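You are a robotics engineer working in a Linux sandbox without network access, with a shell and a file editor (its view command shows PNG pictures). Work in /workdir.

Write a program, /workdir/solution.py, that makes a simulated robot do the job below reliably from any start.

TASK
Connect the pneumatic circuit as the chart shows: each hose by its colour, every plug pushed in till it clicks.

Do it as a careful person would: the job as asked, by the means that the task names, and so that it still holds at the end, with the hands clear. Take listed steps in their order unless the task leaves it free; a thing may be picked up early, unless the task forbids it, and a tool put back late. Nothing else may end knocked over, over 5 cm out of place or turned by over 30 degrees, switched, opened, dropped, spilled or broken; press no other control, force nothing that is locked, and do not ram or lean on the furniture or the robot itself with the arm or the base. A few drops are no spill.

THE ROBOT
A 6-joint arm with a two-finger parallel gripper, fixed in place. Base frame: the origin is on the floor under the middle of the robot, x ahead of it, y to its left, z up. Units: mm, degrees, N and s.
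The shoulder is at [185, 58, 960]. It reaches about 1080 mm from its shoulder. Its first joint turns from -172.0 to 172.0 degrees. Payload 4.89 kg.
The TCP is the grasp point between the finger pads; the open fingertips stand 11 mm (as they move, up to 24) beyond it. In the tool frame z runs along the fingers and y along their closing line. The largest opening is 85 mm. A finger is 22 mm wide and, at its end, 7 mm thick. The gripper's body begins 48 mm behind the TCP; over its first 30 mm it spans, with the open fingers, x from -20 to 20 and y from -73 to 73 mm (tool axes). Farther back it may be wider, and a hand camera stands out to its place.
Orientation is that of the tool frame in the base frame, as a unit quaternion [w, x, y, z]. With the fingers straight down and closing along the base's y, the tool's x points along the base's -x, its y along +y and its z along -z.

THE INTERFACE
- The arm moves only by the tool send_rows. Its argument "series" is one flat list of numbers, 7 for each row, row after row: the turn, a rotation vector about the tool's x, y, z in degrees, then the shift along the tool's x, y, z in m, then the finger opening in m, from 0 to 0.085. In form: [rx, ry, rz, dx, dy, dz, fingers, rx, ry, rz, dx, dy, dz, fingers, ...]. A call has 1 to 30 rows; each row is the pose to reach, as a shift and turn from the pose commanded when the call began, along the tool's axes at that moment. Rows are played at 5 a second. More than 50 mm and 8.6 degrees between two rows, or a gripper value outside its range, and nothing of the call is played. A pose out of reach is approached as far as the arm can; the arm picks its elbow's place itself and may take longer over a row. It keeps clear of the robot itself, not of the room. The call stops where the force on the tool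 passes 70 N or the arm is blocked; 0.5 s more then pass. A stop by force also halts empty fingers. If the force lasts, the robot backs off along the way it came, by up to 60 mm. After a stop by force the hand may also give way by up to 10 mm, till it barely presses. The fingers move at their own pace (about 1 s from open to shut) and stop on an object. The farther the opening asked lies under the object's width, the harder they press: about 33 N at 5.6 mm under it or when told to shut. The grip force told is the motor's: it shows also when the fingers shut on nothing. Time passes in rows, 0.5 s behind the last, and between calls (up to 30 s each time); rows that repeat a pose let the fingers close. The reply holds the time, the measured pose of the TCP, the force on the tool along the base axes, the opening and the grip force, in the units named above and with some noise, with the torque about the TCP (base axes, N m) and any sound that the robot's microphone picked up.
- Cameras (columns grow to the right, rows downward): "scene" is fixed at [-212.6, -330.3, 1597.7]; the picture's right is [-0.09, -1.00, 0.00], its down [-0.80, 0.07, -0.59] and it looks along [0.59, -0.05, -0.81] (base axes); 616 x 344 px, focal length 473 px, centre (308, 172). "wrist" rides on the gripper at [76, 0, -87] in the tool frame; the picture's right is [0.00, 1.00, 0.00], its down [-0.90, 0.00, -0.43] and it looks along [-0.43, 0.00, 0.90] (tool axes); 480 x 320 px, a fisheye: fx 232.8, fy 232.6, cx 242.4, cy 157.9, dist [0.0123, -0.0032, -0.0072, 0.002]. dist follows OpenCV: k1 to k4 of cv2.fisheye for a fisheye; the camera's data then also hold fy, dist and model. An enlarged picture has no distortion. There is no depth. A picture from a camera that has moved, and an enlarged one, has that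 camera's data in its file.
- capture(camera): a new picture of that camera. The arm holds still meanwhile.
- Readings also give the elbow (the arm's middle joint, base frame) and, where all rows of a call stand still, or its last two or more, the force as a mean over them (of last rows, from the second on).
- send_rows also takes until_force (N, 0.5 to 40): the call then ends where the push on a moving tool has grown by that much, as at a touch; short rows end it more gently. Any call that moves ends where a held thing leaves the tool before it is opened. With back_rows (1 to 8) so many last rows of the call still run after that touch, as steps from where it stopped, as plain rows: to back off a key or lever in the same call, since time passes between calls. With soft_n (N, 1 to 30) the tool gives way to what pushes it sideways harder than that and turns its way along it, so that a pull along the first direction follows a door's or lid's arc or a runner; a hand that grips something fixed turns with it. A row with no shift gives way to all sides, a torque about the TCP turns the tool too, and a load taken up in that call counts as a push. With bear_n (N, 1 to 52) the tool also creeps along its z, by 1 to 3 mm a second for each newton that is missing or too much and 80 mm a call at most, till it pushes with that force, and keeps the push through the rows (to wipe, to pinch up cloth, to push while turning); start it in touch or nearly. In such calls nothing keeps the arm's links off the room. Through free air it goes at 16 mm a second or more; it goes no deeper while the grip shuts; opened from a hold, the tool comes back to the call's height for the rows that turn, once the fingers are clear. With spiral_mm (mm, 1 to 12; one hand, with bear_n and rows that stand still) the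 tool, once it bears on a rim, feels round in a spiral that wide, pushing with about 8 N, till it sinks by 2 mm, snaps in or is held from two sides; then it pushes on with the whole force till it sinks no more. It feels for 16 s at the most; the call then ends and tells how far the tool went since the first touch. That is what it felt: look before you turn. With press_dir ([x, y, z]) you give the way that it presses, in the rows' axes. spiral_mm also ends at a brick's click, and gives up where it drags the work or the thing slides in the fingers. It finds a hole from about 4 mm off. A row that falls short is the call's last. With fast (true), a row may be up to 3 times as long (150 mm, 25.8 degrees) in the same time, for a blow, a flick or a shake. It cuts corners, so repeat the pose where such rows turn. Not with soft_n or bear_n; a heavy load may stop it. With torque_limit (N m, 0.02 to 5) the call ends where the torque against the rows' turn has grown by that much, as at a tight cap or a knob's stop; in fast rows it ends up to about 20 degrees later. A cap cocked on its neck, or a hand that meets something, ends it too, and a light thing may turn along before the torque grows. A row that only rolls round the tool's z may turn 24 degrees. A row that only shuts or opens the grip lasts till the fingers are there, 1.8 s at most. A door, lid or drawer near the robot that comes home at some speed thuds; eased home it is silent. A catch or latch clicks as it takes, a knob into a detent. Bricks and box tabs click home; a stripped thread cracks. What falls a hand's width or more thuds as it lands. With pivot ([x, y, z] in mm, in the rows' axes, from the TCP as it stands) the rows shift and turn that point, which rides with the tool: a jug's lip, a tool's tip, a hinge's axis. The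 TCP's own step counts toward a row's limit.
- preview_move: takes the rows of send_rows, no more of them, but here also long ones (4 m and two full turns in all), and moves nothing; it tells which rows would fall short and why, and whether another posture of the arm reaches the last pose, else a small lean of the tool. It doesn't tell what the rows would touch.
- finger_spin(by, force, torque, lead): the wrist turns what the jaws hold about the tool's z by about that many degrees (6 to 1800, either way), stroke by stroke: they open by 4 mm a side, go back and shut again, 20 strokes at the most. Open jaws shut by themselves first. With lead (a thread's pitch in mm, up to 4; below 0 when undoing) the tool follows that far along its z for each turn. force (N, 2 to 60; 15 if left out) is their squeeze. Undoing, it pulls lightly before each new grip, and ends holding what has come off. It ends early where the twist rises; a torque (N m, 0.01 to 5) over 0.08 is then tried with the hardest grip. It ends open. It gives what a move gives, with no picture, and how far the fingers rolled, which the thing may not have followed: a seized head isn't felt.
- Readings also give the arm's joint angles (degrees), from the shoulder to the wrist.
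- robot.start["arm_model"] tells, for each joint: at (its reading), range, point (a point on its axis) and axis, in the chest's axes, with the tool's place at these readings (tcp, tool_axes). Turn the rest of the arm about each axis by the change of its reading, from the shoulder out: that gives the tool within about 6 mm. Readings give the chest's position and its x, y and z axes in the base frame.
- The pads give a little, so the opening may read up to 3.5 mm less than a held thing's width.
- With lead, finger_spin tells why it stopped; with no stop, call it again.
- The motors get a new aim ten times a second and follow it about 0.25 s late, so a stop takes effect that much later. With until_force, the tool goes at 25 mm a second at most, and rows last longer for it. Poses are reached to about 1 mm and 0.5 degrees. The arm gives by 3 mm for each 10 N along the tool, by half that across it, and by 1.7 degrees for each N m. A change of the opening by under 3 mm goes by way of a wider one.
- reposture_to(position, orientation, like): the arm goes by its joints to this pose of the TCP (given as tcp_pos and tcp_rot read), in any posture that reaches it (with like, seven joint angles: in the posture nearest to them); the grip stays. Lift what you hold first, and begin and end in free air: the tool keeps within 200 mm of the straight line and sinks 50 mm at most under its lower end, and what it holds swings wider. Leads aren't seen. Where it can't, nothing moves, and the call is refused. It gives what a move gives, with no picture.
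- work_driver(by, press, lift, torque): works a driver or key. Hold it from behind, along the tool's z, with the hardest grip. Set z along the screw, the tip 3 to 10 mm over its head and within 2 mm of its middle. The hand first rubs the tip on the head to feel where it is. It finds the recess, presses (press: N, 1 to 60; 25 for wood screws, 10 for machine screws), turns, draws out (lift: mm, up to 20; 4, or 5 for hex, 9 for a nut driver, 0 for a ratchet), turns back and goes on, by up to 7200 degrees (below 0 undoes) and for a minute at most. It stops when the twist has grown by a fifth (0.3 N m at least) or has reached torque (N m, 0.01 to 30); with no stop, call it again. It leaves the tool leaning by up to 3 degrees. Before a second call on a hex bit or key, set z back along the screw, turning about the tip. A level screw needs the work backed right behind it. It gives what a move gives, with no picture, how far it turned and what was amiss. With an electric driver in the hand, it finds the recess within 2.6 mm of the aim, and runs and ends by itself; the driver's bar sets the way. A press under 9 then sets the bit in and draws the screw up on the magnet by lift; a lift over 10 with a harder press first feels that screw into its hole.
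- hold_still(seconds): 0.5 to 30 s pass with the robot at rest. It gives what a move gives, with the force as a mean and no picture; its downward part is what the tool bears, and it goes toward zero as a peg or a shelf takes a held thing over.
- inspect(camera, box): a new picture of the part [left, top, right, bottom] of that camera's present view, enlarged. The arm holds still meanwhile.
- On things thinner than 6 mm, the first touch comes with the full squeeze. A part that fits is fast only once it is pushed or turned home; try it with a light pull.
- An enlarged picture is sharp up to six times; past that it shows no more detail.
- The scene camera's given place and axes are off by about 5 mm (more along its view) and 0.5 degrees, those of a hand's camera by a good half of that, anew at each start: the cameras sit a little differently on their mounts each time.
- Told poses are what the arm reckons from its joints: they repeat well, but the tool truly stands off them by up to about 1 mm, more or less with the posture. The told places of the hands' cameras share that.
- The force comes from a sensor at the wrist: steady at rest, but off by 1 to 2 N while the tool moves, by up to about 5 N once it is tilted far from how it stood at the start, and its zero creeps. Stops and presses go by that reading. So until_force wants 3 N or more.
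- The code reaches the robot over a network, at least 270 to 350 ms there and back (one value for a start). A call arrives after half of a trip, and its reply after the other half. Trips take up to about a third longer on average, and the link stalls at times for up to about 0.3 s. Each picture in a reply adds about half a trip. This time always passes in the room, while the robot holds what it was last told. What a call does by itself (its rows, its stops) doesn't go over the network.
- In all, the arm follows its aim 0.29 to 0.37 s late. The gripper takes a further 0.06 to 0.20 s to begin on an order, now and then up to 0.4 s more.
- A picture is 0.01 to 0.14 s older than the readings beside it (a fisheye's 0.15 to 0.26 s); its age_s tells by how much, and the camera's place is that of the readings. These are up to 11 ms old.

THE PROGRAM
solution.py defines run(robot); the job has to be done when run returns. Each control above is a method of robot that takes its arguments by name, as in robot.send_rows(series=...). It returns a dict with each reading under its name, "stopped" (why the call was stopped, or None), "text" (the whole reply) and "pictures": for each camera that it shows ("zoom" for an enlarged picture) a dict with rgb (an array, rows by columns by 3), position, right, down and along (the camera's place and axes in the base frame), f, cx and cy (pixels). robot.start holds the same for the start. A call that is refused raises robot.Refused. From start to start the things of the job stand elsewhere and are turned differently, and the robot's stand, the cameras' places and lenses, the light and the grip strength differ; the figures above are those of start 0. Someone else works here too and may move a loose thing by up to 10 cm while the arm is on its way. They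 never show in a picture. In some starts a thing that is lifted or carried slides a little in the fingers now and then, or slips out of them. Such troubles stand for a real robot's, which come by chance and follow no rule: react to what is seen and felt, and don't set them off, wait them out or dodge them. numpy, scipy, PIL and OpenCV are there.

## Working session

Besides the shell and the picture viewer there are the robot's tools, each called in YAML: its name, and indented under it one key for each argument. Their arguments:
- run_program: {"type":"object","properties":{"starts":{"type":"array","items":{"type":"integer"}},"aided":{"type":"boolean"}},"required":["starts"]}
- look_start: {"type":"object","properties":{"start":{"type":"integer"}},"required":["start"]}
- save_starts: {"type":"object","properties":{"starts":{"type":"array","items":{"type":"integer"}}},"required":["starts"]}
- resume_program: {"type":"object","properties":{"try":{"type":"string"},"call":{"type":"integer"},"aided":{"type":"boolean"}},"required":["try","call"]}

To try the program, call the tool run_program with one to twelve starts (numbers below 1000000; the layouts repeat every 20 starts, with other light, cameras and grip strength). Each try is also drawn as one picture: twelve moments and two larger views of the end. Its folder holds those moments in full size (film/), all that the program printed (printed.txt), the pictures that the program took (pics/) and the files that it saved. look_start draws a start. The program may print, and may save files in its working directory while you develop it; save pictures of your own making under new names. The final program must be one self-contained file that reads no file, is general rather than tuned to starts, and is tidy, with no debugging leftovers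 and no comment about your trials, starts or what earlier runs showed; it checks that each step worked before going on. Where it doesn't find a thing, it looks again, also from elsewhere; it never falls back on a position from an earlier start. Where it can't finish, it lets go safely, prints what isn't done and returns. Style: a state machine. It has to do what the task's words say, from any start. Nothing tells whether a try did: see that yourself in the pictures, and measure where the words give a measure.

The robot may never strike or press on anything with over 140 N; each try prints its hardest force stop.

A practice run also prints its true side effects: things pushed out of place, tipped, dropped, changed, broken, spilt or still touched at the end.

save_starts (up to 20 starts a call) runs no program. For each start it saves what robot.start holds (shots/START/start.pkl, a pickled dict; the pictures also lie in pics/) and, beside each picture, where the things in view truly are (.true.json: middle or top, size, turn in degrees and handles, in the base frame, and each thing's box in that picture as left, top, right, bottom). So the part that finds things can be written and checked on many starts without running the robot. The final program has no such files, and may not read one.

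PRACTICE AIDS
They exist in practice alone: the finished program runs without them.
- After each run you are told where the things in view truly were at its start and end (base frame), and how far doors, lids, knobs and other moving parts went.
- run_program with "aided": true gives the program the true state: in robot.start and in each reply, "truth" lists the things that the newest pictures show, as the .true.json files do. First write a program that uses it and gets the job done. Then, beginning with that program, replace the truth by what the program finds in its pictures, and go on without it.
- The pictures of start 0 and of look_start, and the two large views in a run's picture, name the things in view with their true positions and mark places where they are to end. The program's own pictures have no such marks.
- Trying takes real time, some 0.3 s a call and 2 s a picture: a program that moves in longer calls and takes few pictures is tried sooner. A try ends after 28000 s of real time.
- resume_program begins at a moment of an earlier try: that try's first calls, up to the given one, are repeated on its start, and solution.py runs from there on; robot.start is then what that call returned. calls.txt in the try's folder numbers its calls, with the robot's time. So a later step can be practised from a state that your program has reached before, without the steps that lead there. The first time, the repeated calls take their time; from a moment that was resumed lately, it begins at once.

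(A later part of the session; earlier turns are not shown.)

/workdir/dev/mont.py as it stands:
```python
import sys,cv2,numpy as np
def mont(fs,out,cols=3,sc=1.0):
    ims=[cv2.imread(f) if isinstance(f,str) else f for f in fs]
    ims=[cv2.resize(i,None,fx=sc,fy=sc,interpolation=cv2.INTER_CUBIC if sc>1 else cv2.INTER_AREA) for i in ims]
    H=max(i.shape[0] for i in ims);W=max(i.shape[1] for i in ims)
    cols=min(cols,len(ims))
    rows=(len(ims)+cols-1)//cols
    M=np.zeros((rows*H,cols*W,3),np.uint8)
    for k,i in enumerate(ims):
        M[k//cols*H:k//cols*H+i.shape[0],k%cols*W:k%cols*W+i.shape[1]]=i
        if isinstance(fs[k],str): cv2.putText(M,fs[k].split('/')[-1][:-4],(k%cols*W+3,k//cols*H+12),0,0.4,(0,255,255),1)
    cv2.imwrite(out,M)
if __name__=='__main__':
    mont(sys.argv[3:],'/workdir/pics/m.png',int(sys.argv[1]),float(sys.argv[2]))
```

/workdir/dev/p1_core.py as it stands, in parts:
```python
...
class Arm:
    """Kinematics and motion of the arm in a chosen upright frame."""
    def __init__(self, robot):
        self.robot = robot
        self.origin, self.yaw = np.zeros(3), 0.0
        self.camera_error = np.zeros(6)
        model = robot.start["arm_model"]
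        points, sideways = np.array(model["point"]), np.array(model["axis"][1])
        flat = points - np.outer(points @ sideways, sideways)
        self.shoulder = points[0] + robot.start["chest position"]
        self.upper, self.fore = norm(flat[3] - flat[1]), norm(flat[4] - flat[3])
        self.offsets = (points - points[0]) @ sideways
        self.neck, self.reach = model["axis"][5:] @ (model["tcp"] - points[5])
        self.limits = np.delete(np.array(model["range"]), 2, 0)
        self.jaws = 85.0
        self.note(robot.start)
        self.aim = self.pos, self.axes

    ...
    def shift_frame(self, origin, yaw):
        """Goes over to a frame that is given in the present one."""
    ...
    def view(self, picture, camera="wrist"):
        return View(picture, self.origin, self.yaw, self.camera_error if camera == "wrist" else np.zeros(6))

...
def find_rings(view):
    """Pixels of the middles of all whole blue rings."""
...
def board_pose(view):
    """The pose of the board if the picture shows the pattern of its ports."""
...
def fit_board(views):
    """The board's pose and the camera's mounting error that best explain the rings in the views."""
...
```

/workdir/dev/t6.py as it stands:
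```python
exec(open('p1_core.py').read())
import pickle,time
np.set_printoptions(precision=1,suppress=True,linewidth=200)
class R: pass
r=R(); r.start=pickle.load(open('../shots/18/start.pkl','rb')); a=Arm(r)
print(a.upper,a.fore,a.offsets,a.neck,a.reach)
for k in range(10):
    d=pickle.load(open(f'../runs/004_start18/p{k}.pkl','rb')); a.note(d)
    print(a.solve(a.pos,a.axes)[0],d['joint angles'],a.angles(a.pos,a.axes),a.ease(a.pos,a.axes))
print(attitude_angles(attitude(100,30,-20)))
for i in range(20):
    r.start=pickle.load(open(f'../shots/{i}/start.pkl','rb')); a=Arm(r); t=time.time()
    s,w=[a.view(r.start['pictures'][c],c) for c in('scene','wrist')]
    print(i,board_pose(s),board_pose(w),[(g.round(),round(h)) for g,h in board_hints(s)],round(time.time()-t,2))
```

run_program:
  starts: [1,3,5,6,9,11,12,14,16,17]
  aided: true

```text
start 1: the program crashed; ended at 4 s after 1 calls; force stops 0; side effects: none; picture: runs/008_start1/film.png
truly, at the start (base frame, mm): red hose middle [246.0, -648.0, 743.0]; red hose plug middle [162.0, -580.0, 747.0], turned -115.0 degrees; red hose plug middle [141.0, -628.0, 747.0], turned -119.0 degrees; blue hose middle [828.0, -147.0, 743.0]; blue hose plug middle [748.0, -76.0, 747.0], turned -118.0 degrees; blue hose plug middle [724.0, -122.0, 747.0], turned -118.0 degrees; black hose middle [312.0, -665.0, 744.0]; black hose plug middle [314.0, -555.0, 747.0], turned -170.0 degrees; black hose plug middle [265.0, -571.0, 747.0], turned -164.0 degrees; orange hose middle [727.0, -279.0, 743.0]; orange hose plug middle [669.0, -188.0, 747.0], turned -134.0 degrees; orange hose plug middle [633.0, -226.0, 747.0], turned -134.0 degrees
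truly, at the end (base frame, mm): red hose middle [246.0, -648.0, 743.0]; red hose plug middle [162.0, -580.0, 747.0], turned -115.0 degrees; red hose plug middle [141.0, -628.0, 747.0], turned -119.0 degrees; blue hose middle [828.0, -147.0, 743.0]; blue hose plug middle [748.0, -76.0, 747.0], turned -118.0 degrees; blue hose plug middle [724.0, -122.0, 747.0], turned -118.0 degrees; black hose middle [312.0, -665.0, 744.0]; black hose plug middle [314.0, -555.0, 747.0], turned -170.0 degrees; black hose plug middle [265.0, -571.0, 747.0], turned -164.0 degrees; orange hose middle [727.0, -279.0, 743.0]; orange hose plug middle [669.0, -188.0, 747.0], turned -134.0 degrees; orange hose plug middle [633.0, -226.0, 747.0], turned -134.0 degrees; circuit chart middle [666.0, -663.0, 873.0], turned -129.0 degrees
[ 540.5189767  -262.1336168   738.4        -134.72728382]
-100.0 Traceback (most recent call last):
  File "<frozen runpy>", line 203, in _run_module_as_main
  File "<frozen runpy>", line 88, in _run_code
  File "solution.py", line 511, in run
    try: _run(r)
         ~~~~^^^
  File "solution.py", line 483, in run
    go((265,90,0),(400,150,450),FRONT); arm.capture(); arm.zoom(mid,140)
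    ~~^^^^^^^^^^^^^^^^^^^^^^^^^^^^^^^^
  File "solution.py", line 481, in go
    arm.play(P,A,j)
    ~~~~~~~~^^^^^^^
  File "solution.py", line 245, in play
    raise Setback(f"a move ended early ({self.reply['stopped'] or 'out of reach'})")
<run_path>.Setback: a move ended early (out of reach)

start 3: the program ran to its end; ended at 40 s after 28 calls; force stops 0; side effects: none; picture: runs/008_start3/film.png
truly, at the start (base frame, mm): red hose middle [343.0, -612.0, 743.0]; red hose plug middle [262.0, -541.0, 747.0], turned -117.0 degrees; red hose plug middle [238.0, -587.0, 747.0], turned -118.0 degrees; blue hose middle [850.0, -106.0, 743.0]; blue hose plug middle [798.0, -12.0, 747.0], turned -137.0 degrees; blue hose plug middle [760.0, -48.0, 747.0], turned -137.0 degrees; black hose middle [360.0, -503.0, 743.0]; black hose plug middle [335.0, -399.0, 747.0], turned -152.0 degrees; black hose plug middle [289.0, -423.0, 747.0], turned -152.0 degrees; orange hose middle [824.0, -188.0, 743.0]; orange hose plug middle [732.0, -132.0, 747.0], turned -107.0 degrees; orange hose plug middle [717.0, -182.0, 747.0], turned -107.0 degrees; yellow cloth middle [136.0, -691.0, 757.0], its own corners [[260.0, -675.0, 745.0], [140.0, -555.0, 745.0], [15.0, -693.0, 745.0], [152.0, -810.0, 745.0]], 45% lying open; grey wash tub middle [200.0, -752.0, 762.0], turned -135.0 degrees; lens cleaner bottle middle [-28.0, -757.0, 784.0], turned -135.0 degrees
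truly, at the end (base frame, mm): red hose middle [343.0, -612.0, 743.0]; red hose plug middle [262.0, -541.0, 747.0], turned -117.0 degrees; red hose plug middle [238.0, -587.0, 747.0], turned -118.0 degrees; blue hose middle [850.0, -106.0, 743.0]; blue hose plug middle [798.0, -12.0, 747.0], turned -137.0 degrees; blue hose plug middle [760.0, -48.0, 747.0], turned -137.0 degrees; black hose middle [360.0, -503.0, 743.0]; black hose plug middle [335.0, -399.0, 747.0], turned -152.0 degrees; black hose plug middle [289.0, -423.0, 747.0], turned -152.0 degrees; orange hose middle [824.0, -188.0, 743.0]; orange hose plug middle [732.0, -132.0, 747.0], turned -107.0 degrees; orange hose plug middle [717.0, -182.0, 747.0], turned -107.0 degrees; yellow cloth middle [136.0, -691.0, 757.0], its own corners [[260.0, -675.0, 745.0], [140.0, -555.0, 745.0], [15.0, -693.0, 745.0], [152.0, -810.0, 745.0]], 45% lying open; grey wash tub middle [200.0, -752.0, 762.0], turned -135.0 degrees; blue cloth middle [265.0, -812.0, 757.0], its own corners [[391.0, -808.0, 745.0], [240.0, -720.0, 745.0], [138.0, -823.0, 745.0], [244.0, -932.0, 745.0]], 44% lying open; lens cleaner bottle middle [-28.0, -757.0, 784.0], turned -135.0 degrees
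[ 606.64740312 -195.41052518  745.9        -135.27940542]
-100.0 -100.0 -100.0 -100.0 -100.0 58.0 30.0 31.0 37.0 23.0

start 5: the program ran to its end; ended at 41 s after 27 calls; force stops 0; side effects: none; picture: runs/008_start5/film.png
truly, at the start (base frame, mm): red hose middle [369.0, -591.0, 743.0]; red hose plug middle [305.0, -505.0, 747.0], turned -129.0 degrees; red hose plug middle [272.0, -546.0, 747.0], turned -129.0 degrees; blue hose middle [821.0, -160.0, 743.0]; blue hose plug middle [748.0, -81.0, 747.0], turned -123.0 degrees; blue hose plug middle [719.0, -125.0, 747.0], turned -123.0 degrees; black hose middle [394.0, -468.0, 743.0]; black hose plug middle [314.0, -390.0, 747.0], turned -106.0 degrees; black hose plug middle [300.0, -440.0, 747.0], turned -106.0 degrees; orange hose middle [675.0, -101.0, 743.0]; orange hose plug middle [623.0, -12.0, 747.0], turned -145.0 degrees; orange hose plug middle [580.0, -42.0, 747.0], turned -145.0 degrees
truly, at the end (base frame, mm): red hose middle [369.0, -591.0, 743.0]; red hose plug middle [305.0, -505.0, 747.0], turned -129.0 degrees; red hose plug middle [272.0, -546.0, 747.0], turned -129.0 degrees; blue hose middle [821.0, -160.0, 743.0]; blue hose plug middle [748.0, -81.0, 747.0], turned -123.0 degrees; blue hose plug middle [719.0, -125.0, 747.0], turned -123.0 degrees; black hose middle [394.0, -468.0, 743.0]; black hose plug middle [314.0, -390.0, 747.0], turned -106.0 degrees; black hose plug middle [300.0, -440.0, 747.0], turned -106.0 degrees; orange hose middle [675.0, -101.0, 743.0]; orange hose plug middle [623.0, -12.0, 747.0], turned -145.0 degrees; orange hose plug middle [580.0, -42.0, 747.0], turned -145.0 degrees; grey wash tub middle [165.0, -716.0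, 762.0], turned -135.0 degrees; yellow cloth middle [100.0, -656.0, 757.0], its own corners [[224.0, -639.0, 745.0], [105.0, -520.0, 745.0], [-21.0, -657.0, 745.0], [116.0, -775.0, 745.0]], 45% lying open; blue cloth middle [229.0, -777.0, 757.0], its own corners [[355.0, -772.0, 745.0], [205.0, -685.0, 745.0], [102.0, -787.0, 745.0], [209.0, -897.0, 745.0]], 44% lying open; circuit chart middle [710.0, -551.0, 873.0], turned -133.0 degrees
[ 575.91335934 -152.96367382  730.2        -134.20637025]
-100.0 -100.0 -100.0 -100.0 -6.0 54.0 45.0 46.0 51.0 40.0

start 6: the program ran to its end; ended at 42 s after 26 calls; force stops 0; side effects: none; picture: runs/008_start6/film.png
truly, at the start (base frame, mm): red hose middle [189.0, -637.0, 760.0]; red hose plug middle [84.0, -620.0, 747.0], turned 74.0 degrees; red hose plug middle [96.0, -671.0, 747.0], turned 107.0 degrees; blue hose middle [679.0, -158.0, 743.0]; blue hose plug middle [635.0, -60.0, 747.0], turned -142.0 degrees; blue hose plug middle [594.0, -92.0, 747.0], turned -142.0 degrees; black hose middle [208.0, -612.0, 765.0]; black hose plug middle [217.0, -504.0, 748.0], turned -39.0 degrees; black hose plug middle [179.0, -520.0, 747.0], turned -168.0 degrees; orange hose middle [640.0, -306.0, 743.0]; orange hose plug middle [599.0, -216.0, 747.0], turned -156.0 degrees; orange hose plug middle [552.0, -237.0, 747.0], turned -156.0 degrees
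truly, at the end (base frame, mm): red hose middle [189.0, -637.0, 760.0]; red hose plug middle [84.0, -620.0, 747.0], turned 74.0 degrees; red hose plug middle [96.0, -671.0, 747.0], turned 107.0 degrees; blue hose middle [679.0, -158.0, 743.0]; blue hose plug middle [635.0, -60.0, 747.0], turned -142.0 degrees; blue hose plug middle [594.0, -92.0, 747.0], turned -142.0 degrees; black hose middle [208.0, -612.0, 765.0]; black hose plug middle [217.0, -504.0, 748.0], turned -39.0 degrees; black hose plug middle [179.0, -520.0, 747.0], turned -168.0 degrees; orange hose middle [640.0, -306.0, 743.0]; orange hose plug middle [599.0, -216.0, 747.0], turned -156.0 degrees; yellow cloth middle [-6.0, -762.0, 757.0], its own corners [[118.0, -745.0, 745.0], [-2.0, -626.0, 745.0], [-127.0, -763.0, 745.0], [10.0, -881.0, 745.0]], 45% lying open; grey wash tub middle [59.0, -822.0, 762.0], turned -135.0 degrees; blue cloth middle [123.0, -883.0, 757.0], its own corners [[249.0, -879.0, 745.0], [99.0, -791.0, 745.0], [-4.0, -893.0, 745.0], [102.0, -1003.0, 745.0]], 44% lying open; circuit chart middle [584.0, -675.0, 873.0], turned -147.0 degrees
[ 466.49533572 -262.05547284  747.1        -135.08510023]
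-100.0 -100.0 -100.0 -100.0 33.0 46.0 48.0 52.0 39.0 8.0

start 9: the program crashed; ended at 4 s after 2 calls; force stops 0; side effects: none; picture: runs/008_start9/film.png
truly, at the start (base frame, mm): red hose middle [289.0, -595.0, 743.0]; red hose plug middle [193.0, -548.0, 747.0], turned -102.0 degrees; red hose plug middle [182.0, -598.0, 747.0], turned -102.0 degrees; blue hose middle [868.0, -150.0, 743.0]; blue hose plug middle [796.0, -69.0, 747.0], turned -125.0 degrees; blue hose plug middle [767.0, -112.0, 747.0], turned -125.0 degrees; black hose middle [404.0, -571.0, 743.0]; black hose plug middle [329.0, -494.0, 747.0], turned -121.0 degrees; black hose plug middle [302.0, -538.0, 747.0], turned -122.0 degrees; orange hose middle [693.0, -154.0, 743.0]; orange hose plug middle [655.0, -54.0, 747.0], turned -145.0 degrees; orange hose plug middle [612.0, -84.0, 747.0], turned -145.0 degrees; yellow cloth middle [100.0, -727.0, 757.0], its own corners [[224.0, -710.0, 745.0], [105.0, -590.0, 745.0], [-21.0, -728.0, 745.0], [117.0, -846.0, 745.0]], 45% lying open; grey wash tub middle [165.0, -787.0, 762.0], turned -135.0 degrees
truly, at the end (base frame, mm): red hose middle [289.0, -595.0, 743.0]; red hose plug middle [193.0, -548.0, 747.0], turned -102.0 degrees; red hose plug middle [182.0, -598.0, 747.0], turned -102.0 degrees; blue hose middle [868.0, -150.0, 743.0]; blue hose plug middle [796.0, -69.0, 747.0], turned -125.0 degrees; blue hose plug middle [767.0, -112.0, 747.0], turned -125.0 degrees; black hose middle [404.0, -571.0, 743.0]; black hose plug middle [329.0, -494.0, 747.0], turned -121.0 degrees; black hose plug middle [302.0, -538.0, 747.0], turned -122.0 degrees; orange hose middle [693.0, -154.0, 743.0]; orange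 hose plug middle [655.0, -54.0, 747.0], turned -145.0 degrees; orange hose plug middle [612.0, -84.0, 747.0], turned -145.0 degrees; circuit chart middle [777.0, -631.0, 873.0], turned -142.0 degrees
[ 566.06043935 -236.39022717  747.1        -135.20597402]
-100.0 Traceback (most recent call last):
  File "<frozen runpy>", line 203, in _run_module_as_main
  File "<frozen runpy>", line 88, in _run_code
  File "solution.py", line 511, in run
    try: _run(r)
         ~~~~^^^
  File "solution.py", line 483, in run
    go((265,90,0),(400,150,450),FRONT); arm.capture(); arm.zoom(mid,140)
    ~~^^^^^^^^^^^^^^^^^^^^^^^^^^^^^^^^
  File "solution.py", line 481, in go
    arm.play(P,A,j)
    ~~~~~~~~^^^^^^^
  File "solution.py", line 245, in play
    raise Setback(f"a move ended early ({self.reply['stopped'] or 'out of reach'})")
<run_path>.Setback: a move ended early (out of reach)

start 11: the program crashed; ended at 3 s after 1 calls; force stops 0; side effects: none; picture: runs/008_start11/film.png
truly, at the start (base frame, mm): red hose middle [145.0, -751.0, 743.0]; red hose plug middle [111.0, -649.0, 747.0], turned -147.0 degrees; red hose plug middle [67.0, -677.0, 747.0], turned -147.0 degrees; blue hose middle [645.0, -127.0, 743.0]; blue hose plug middle [584.0, -38.0, 747.0], turned -132.0 degrees; blue hose plug middle [549.0, -77.0, 747.0], turned -132.0 degrees; black hose middle [285.0, -652.0, 743.0]; black hose plug middle [201.0, -580.0, 747.0], turned -110.0 degrees; black hose plug middle [184.0, -629.0, 747.0], turned -110.0 degrees; orange hose middle [666.0, -282.0, 743.0]; orange hose plug middle [589.0, -206.0, 747.0], turned -120.0 degrees; orange hose plug middle [563.0, -251.0, 747.0], turned -120.0 degrees
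truly, at the end (base frame, mm): red hose middle [145.0, -751.0, 743.0]; red hose plug middle [111.0, -649.0, 747.0], turned -147.0 degrees; red hose plug middle [67.0, -677.0, 747.0], turned -147.0 degrees; blue hose middle [645.0, -127.0, 743.0]; blue hose plug middle [584.0, -38.0, 747.0], turned -132.0 degrees; blue hose plug middle [549.0, -77.0, 747.0], turned -132.0 degrees; black hose middle [285.0, -652.0, 743.0]; black hose plug middle [201.0, -580.0, 747.0], turned -110.0 degrees; black hose plug middle [184.0, -629.0, 747.0], turned -110.0 degrees; orange hose middle [666.0, -282.0, 743.0]; orange hose plug middle [589.0, -206.0, 747.0], turned -120.0 degrees; orange hose plug middle [563.0, -251.0, 747.0], turned -120.0 degrees
[ 445.74284731 -295.60421039  743.5        -134.98842407]
-100.0 Traceback (most recent call last):
  File "<frozen runpy>", line 203, in _run_module_as_main
  File "<frozen runpy>", line 88, in _run_code
  File "solution.py", line 511, in run
    try: _run(r)
         ~~~~^^^
  File "solution.py", line 483, in run
    go((265,90,0),(400,150,450),FRONT); arm.capture(); arm.zoom(mid,140)
    ~~^^^^^^^^^^^^^^^^^^^^^^^^^^^^^^^^
  File "solution.py", line 481, in go
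    arm.play(P,A,j)
    ~~~~~~~~^^^^^^^
  File "solution.py", line 245, in play
    raise Setback(f"a move ended early ({self.reply['stopped'] or 'out of reach'})")
<run_path>.Setback: a move ended early (out of reach)

start 12: the program ran to its end; ended at 40 s after 26 calls; force stops 0; side effects: none; picture: runs/008_start12/film.png
truly, at the start (base frame, mm): red hose middle [290.0, -554.0, 743.0]; red hose plug middle [209.0, -483.0, 747.0], turned -117.0 degrees; red hose plug middle [185.0, -529.0, 747.0], turned -117.0 degrees; blue hose middle [756.0, -179.0, 745.0]; blue hose plug middle [743.0, -75.0, 747.0], turned -161.0 degrees; blue hose plug middle [702.0, -85.0, 747.0], turned -163.0 degrees; black hose middle [383.0, -531.0, 743.0]; black hose plug middle [303.0, -454.0, 747.0], turned -108.0 degrees; black hose plug middle [287.0, -503.0, 747.0], turned -108.0 degrees; orange hose middle [748.0, -203.0, 745.0]; orange hose plug middle [668.0, -126.0, 747.0], turned -123.0 degrees; orange hose plug middle [644.0, -182.0, 747.0], turned -117.0 degrees
truly, at the end (base frame, mm): red hose middle [290.0, -554.0, 743.0]; red hose plug middle [209.0, -483.0, 747.0], turned -117.0 degrees; red hose plug middle [185.0, -529.0, 747.0], turned -117.0 degrees; blue hose middle [756.0, -179.0, 745.0]; blue hose plug middle [743.0, -75.0, 747.0], turned -161.0 degrees; blue hose plug middle [702.0, -85.0, 747.0], turned -163.0 degrees; black hose middle [383.0, -531.0, 743.0]; black hose plug middle [303.0, -454.0, 747.0], turned -108.0 degrees; black hose plug middle [287.0, -503.0, 747.0], turned -108.0 degrees; orange hose middle [748.0, -203.0, 745.0]; orange hose plug middle [668.0, -126.0, 747.0], turned -123.0 degrees; grey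 wash tub middle [165.0, -787.0, 762.0], turned -135.0 degrees; yellow cloth middle [100.0, -727.0, 757.0], its own corners [[224.0, -710.0, 745.0], [105.0, -590.0, 745.0], [-21.0, -728.0, 745.0], [117.0, -846.0, 745.0]], 45% lying open; blue cloth middle [230.0, -847.0, 757.0], its own corners [[356.0, -843.0, 745.0], [205.0, -756.0, 745.0], [103.0, -858.0, 745.0], [209.0, -967.0, 745.0]], 44% lying open; circuit chart middle [731.0, -616.0, 873.0], turned -145.0 degrees
[ 579.57109538 -233.22068631  732.1        -135.28811303]
-100.0 -100.0 -100.0 -100.0 -100.0 59.0 34.0 36.0 33.0 12.0

start 14: the program crashed; ended at 4 s after 2 calls; force stops 0; side effects: none; picture: runs/008_start14/film.png
truly, at the start (base frame, mm): red hose middle [298.0, -649.0, 745.0]; red hose plug middle [222.0, -571.0, 747.0], turned -125.0 degrees; red hose plug middle [197.0, -616.0, 747.0], turned -121.0 degrees; blue hose middle [764.0, -355.0, 744.0]; blue hose plug middle [717.0, -262.0, 747.0], turned -145.0 degrees; black hose middle [346.0, -623.0, 745.0]; black hose plug middle [329.0, -526.0, 748.0], turned 2.0 degrees; black hose plug middle [268.0, -553.0, 747.0], turned 53.0 degrees; orange hose middle [719.0, -254.0, 743.0]; orange hose plug middle [674.0, -157.0, 747.0], turned -141.0 degrees; orange hose plug middle [634.0, -189.0, 747.0], turned -141.0 degrees
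truly, at the end (base frame, mm): red hose middle [298.0, -649.0, 745.0]; red hose plug middle [222.0, -571.0, 747.0], turned -125.0 degrees; red hose plug middle [197.0, -616.0, 747.0], turned -121.0 degrees; blue hose middle [764.0, -355.0, 744.0]; blue hose plug middle [717.0, -262.0, 747.0], turned -145.0 degrees; blue hose plug middle [674.0, -292.0, 747.0], turned -145.0 degrees; black hose middle [346.0, -623.0, 745.0]; black hose plug middle [329.0, -526.0, 748.0], turned 2.0 degrees; black hose plug middle [268.0, -553.0, 747.0], turned 53.0 degrees; orange hose middle [719.0, -254.0, 743.0]; orange hose plug middle [674.0, -157.0, 747.0], turned -141.0 degrees; orange hose plug middle [634.0, -189.0, 747.0], turned -141.0 degrees
[ 576.20087369 -290.01470583  738.9        -135.11641569]
-100.0 Traceback (most recent call last):
  File "<frozen runpy>", line 203, in _run_module_as_main
  File "<frozen runpy>", line 88, in _run_code
  File "solution.py", line 511, in run
    try: _run(r)
         ~~~~^^^
  File "solution.py", line 483, in run
    go((265,90,0),(400,150,450),FRONT); arm.capture(); arm.zoom(mid,140)
    ~~^^^^^^^^^^^^^^^^^^^^^^^^^^^^^^^^
  File "solution.py", line 481, in go
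    arm.play(P,A,j)
    ~~~~~~~~^^^^^^^
  File "solution.py", line 245, in play
    raise Setback(f"a move ended early ({self.reply['stopped'] or 'out of reach'})")
<run_path>.Setback: a move ended early (out of reach)

start 16: the program ran to its end; ended at 39 s after 26 calls; force stops 0; side effects: none; picture: runs/008_start16/film.png
truly, at the start (base frame, mm): red hose middle [208.0, -627.0, 743.0]; red hose plug middle [133.0, -550.0, 747.0], turned -122.0 degrees; red hose plug middle [105.0, -594.0, 747.0], turned -122.0 degrees; blue hose middle [746.0, -117.0, 743.0]; blue hose plug middle [667.0, -44.0, 747.0], turned -119.0 degrees; black hose middle [327.0, -633.0, 743.0]; black hose plug middle [271.0, -542.0, 747.0], turned -135.0 degrees; black hose plug middle [235.0, -579.0, 747.0], turned -135.0 degrees; orange hose middle [702.0, -279.0, 743.0]; orange hose plug middle [634.0, -195.0, 747.0], turned -127.0 degrees; orange hose plug middle [603.0, -237.0, 747.0], turned -127.0 degrees; circuit chart middle [673.0, -618.0, 873.0], turned -128.0 degrees
truly, at the end (base frame, mm): red hose middle [208.0, -627.0, 743.0]; red hose plug middle [133.0, -550.0, 747.0], turned -122.0 degrees; red hose plug middle [105.0, -594.0, 747.0], turned -122.0 degrees; blue hose middle [746.0, -117.0, 743.0]; blue hose plug middle [667.0, -44.0, 747.0], turned -119.0 degrees; blue hose plug middle [642.0, -90.0, 747.0], turned -119.0 degrees; black hose middle [327.0, -633.0, 743.0]; black hose plug middle [271.0, -542.0, 747.0], turned -135.0 degrees; black hose plug middle [235.0, -579.0, 747.0], turned -135.0 degrees; orange hose middle [702.0, -279.0, 743.0]; orange hose plug middle [634.0, -195.0, 747.0], turned -127.0 degrees; orange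 hose plug middle [603.0, -237.0, 747.0], turned -127.0 degrees; grey wash tub middle [59.0, -822.0, 762.0], turned -135.0 degrees; yellow cloth middle [-6.0, -762.0, 757.0], its own corners [[118.0, -745.0, 745.0], [-1.0, -626.0, 745.0], [-127.0, -763.0, 745.0], [10.0, -881.0, 745.0]], 45% lying open; blue cloth middle [123.0, -883.0, 757.0], its own corners [[249.0, -878.0, 745.0], [99.0, -791.0, 745.0], [-3.0, -893.0, 745.0], [103.0, -1003.0, 745.0]], 44% lying open; lens cleaner bottle middle [-169.0, -828.0, 784.0], turned -135.0 degrees
[ 468.66509178 -262.12873682  731.8        -134.69033627]
-100.0 -100.0 -100.0 -100.0 35.0 46.0 47.0 52.0 39.0 9.0

start 17: the program crashed; ended at 3 s after 1 calls; force stops 0; side effects: none; picture: runs/008_start17/film.png
truly, at the start (base frame, mm): red hose middle [295.0, -760.0, 743.0]; red hose plug middle [258.0, -659.0, 747.0], turned -146.0 degrees; red hose plug middle [215.0, -688.0, 747.0], turned -146.0 degrees; blue hose middle [757.0, -181.0, 743.0]; blue hose plug middle [707.0, -86.0, 747.0], turned -139.0 degrees; blue hose plug middle [668.0, -120.0, 747.0], turned -139.0 degrees; black hose middle [286.0, -603.0, 743.0]; black hose plug middle [213.0, -524.0, 747.0], turned -124.0 degrees; black hose plug middle [184.0, -567.0, 747.0], turned -124.0 degrees; orange hose middle [689.0, -337.0, 743.0]; orange hose plug middle [633.0, -245.0, 747.0], turned -135.0 degrees; orange hose plug middle [596.0, -282.0, 747.0], turned -135.0 degrees
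truly, at the end (base frame, mm): red hose middle [295.0, -760.0, 743.0]; red hose plug middle [258.0, -659.0, 747.0], turned -146.0 degrees; red hose plug middle [215.0, -688.0, 747.0], turned -146.0 degrees; blue hose middle [757.0, -181.0, 743.0]; blue hose plug middle [707.0, -86.0, 747.0], turned -139.0 degrees; blue hose plug middle [668.0, -120.0, 747.0], turned -139.0 degrees; black hose middle [286.0, -603.0, 743.0]; black hose plug middle [213.0, -524.0, 747.0], turned -124.0 degrees; black hose plug middle [184.0, -567.0, 747.0], turned -124.0 degrees; orange hose middle [689.0, -337.0, 743.0]; orange hose plug middle [633.0, -245.0, 747.0], turned -135.0 degrees; orange hose plug middle [596.0, -282.0, 747.0], turned -135.0 degrees
[ 503.4084116  -299.44893927  736.9        -134.83782312]
-100.0 Traceback (most recent call last):
  File "<frozen runpy>", line 203, in _run_module_as_main
  File "<frozen runpy>", line 88, in _run_code
  File "solution.py", line 511, in run
    try: _run(r)
         ~~~~^^^
  File "solution.py", line 483, in run
    go((265,90,0),(400,150,450),FRONT); arm.capture(); arm.zoom(mid,140)
    ~~^^^^^^^^^^^^^^^^^^^^^^^^^^^^^^^^
  File "solution.py", line 481, in go
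    arm.play(P,A,j)
    ~~~~~~~~^^^^^^^
  File "solution.py", line 245, in play
    raise Setback(f"a move ended early ({self.reply['stopped'] or 'out of reach'})")
<run_path>.Setback: a move ended early (out of reach)
```

```bash
cd /workdir/dev; sed -i 's/self.neck, self.reach = model\["axis"\]\[5:\] @ (model\["tcp"\] - points\[5\])/self.neck, self.reach = np.abs(model["axis"][5:] @ (model["tcp"] - points[5]))/' p1_core.py; python3 t6.py | head -4
cat > off.py <<'EOF'
import pickle,time,glob,sys,os
for f in sorted(glob.glob('/workdir/dev/p[0-9]_*.py')): exec(compile(open(f).read(),f,'exec'))
from mont import mont
np.set_printoptions(precision=2,suppress=True,linewidth=200)
class R: pass
def load(run):
    st,log=pickle.load(open(f'/workdir/runs/{run}/log.pkl','rb')); r=R(); r.start=st
    return Arm(r),log
def pics(log): return [(n,kw,list(d['pictures'].values())[0],d) for n,kw,d in log if d.get('pictures')]
def bgr(v): return v.rgb[:,:,::-1].copy()
EOF
cat > t7.py <<'EOF'
exec(open('off.py').read())
ims=[]
for s in (3,5,6,12,16):
    a,log=load(f'008_start{s}'); P=[p for p in pics(log) if p[1]['camera']=='wrist']
    pose=board_pose(a.view(P[8][2])); a.shift_frame(pose[:3],pose[3])
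    vs=[a.view(P[k][2]) for k in (1,5,8,9,10,11)]
    t=time.time(); r=fit_board(vs); print(s,r,time.time()-t)
    print('   ',fit_board(vs[2:]))
    a.shift_frame(r[0][:3],r[0][3]); a.camera_error=r[1]; print(a.origin,a.yaw,a.shoulder)
    pickle.dump((a.origin,a.yaw,a.camera_error),open(f'cal_{s}.pkl','wb'))
    ims+=[bgr(a.view(P[k][2])) for k in (3,7,9,10,12,14)]
mont(ims,'../pics/m.png',6,0.68)
EOF
python3 t7.py
```

```text
424.9904347663318 391.9854326923368 [  0. 138. 138.   7.   7. 134. 134.] 99.97607999999998 242.01396000000003
[-57.6  29.7  69.   73.9  95.6 -11.6] [-57.7, 29.6, 0.0, 69.1, 73.9, 95.5, -11.6] [135.2  25.4   0.1] 54.00397834187633
[-62.6   5.6 109.6 115.1  89.9 -17.6] [-62.5, 5.5, 0.0, 109.6, 115.1, 89.9, -17.6] [135.1   0.   -0.1] 51.37117835233329
[-70.6  -5.1 140.7 158.1  79.4 -23.5] [-70.7, -5.1, 0.0, 140.7, 158.1, 79.4, -23.6] [135.  -24.8  -0.2] 20.343070848732594Traceback (most recent call last):
  File "/workdir/dev/t7.py", line 5, in <module>
    pose=board_pose(a.view(P[8][2])); a.shift_frame(pose[:3],pose[3])
                                                    ~~~~^^^^
TypeError: 'NoneType' object is not subscriptable
```

View /workdir/pics/m.png

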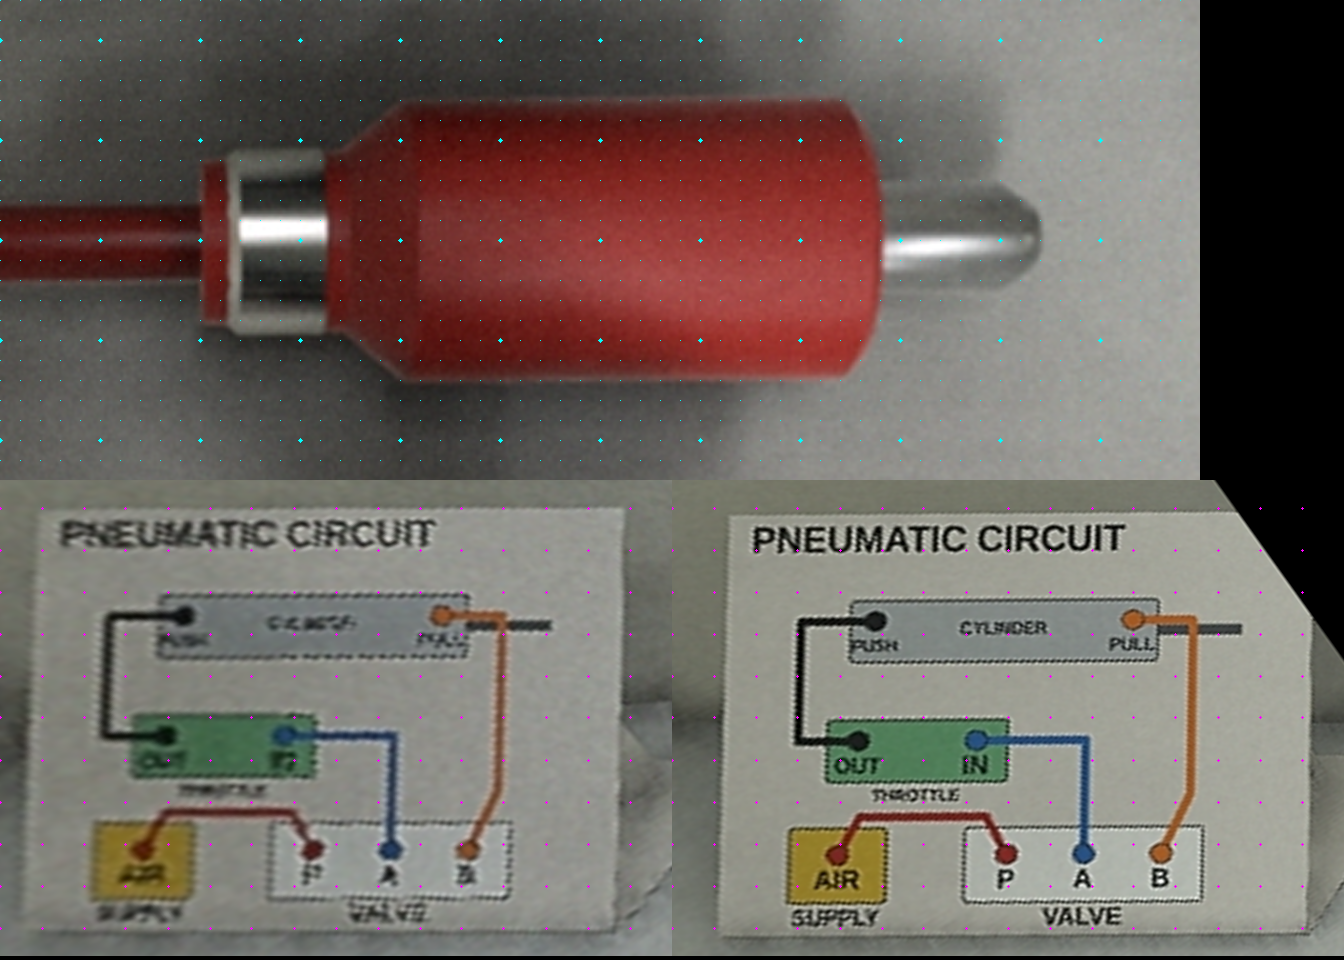

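```bash
cd /workdir/dev; cat > t7.py <<'EOF'
exec(open('off.py').read())
ims=[]
for s in (3,5,6,12,16):
    a,log=load(f'008_start{s}'); P=[p for p in pics(log) if p[1]['camera']=='wrist']
    pose=np.array(open(f'../runs/008_start{s}/printed.txt').readline().strip('[]\n').split(),float); a.shift_frame(pose[:3],pose[3])
    vs=[a.view(P[k][2]) for k in (1,5,8,9,10,11)]
    print([len(find_rings(v)) for v in vs])
    t=time.time(); r=fit_board(vs); print(s,r,time.time()-t)
    print('   ',fit_board(vs[2:]))
    a.shift_frame(r[0][:3],r[0][3]); a.camera_error=r[1]; print(a.origin,a.yaw,a.shoulder)
    pickle.dump((a.origin,a.yaw,a.camera_error),open(f'cal_{s}.pkl','wb'))
    ims+=[bgr(a.view(P[k][2])) for k in (3,7,8,9,12,14)]
mont(ims,'../pics/m.png',6,0.68)
EOF
python3 t7.py
```

```text
[8, 8, 2, 5, 7, 6]
3 (array([-4.2 ,  2.04, -5.9 ,  0.37]), array([-0.64, -0.23,  9.62,  0.01, -0.32, -0.23]), 5) 0.05985689163208008
    (array([-4.4 ,  2.3 , -5.58,  0.15]), array([-0.22, -0.02,  9.47,  0.01, -0.49, -0.08]), 3)
[ 611.07 -193.91  740.  ] -134.9121658463089 [ 251.6  -527.16  220.  ]
[10, 8, 2, 4, 7, 7]
5 (array([ 5.69,  5.61,  8.98, -0.78]), array([-0.03,  0.85,  3.37,  0.21, -0.03, -0.1 ]), 4) 0.03848075866699219
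    (array([ 5.67,  5.76, 11.15, -0.79]), array([ 0.22,  2.05,  1.89,  0.16, -0.1 , -0.09]), 2)
[ 575.97 -160.95  739.18] -134.98585889884117 [ 250.99 -478.65  220.82]
[8, 8, 2, 5, 7, 7]
6 (array([-0.56,  4.67, -7.5 ,  0.08]), array([ 0.4 , -1.36,  6.43, -0.41, -0.21, -0.22]), 5) 0.03546857833862305
    (array([-0.9 ,  5.09, -7.91, -0.29]), array([ 0.83, -1.57,  6.63, -0.39, -0.43,  0.06]), 3)
[ 470.18 -264.97  739.6 ] -135.00438785799366 [ 102.65 -477.47  220.3 ]
[8, 8, 2, 5, 7, 7]
12 (array([-0.31, -2.38,  7.44,  0.34]), array([ 1.06, -0.04, -3.32, -0.12,  0.02, -0.28]), 5) 0.03610348701477051
    (array([-0.35, -2.36,  7.23,  0.33]), array([ 1.19,  0.04, -3.17, -0.06, -0.01, -0.28]), 3)
[ 578.12 -231.31  739.54] -134.95023730746848 [ 202.28 -530.03  220.46]
[8, 8, 2, 5, 7, 6]
16 (array([ 0.99,  2.53,  7.7 , -0.28]), array([-2.05,  1.46, -2.47, -0.25, -0.16,  0.16]), 4) 0.03660750389099121
    (array([ 1.17,  2.11,  4.73, -0.09]), array([-2.19, -0.27, -0.25, -0.18, -0.07,  0.  ]), 2)
[ 469.77 -264.62  739.5 ] -134.9748276500106 [ 102.29 -476.91  220.3 ]
```

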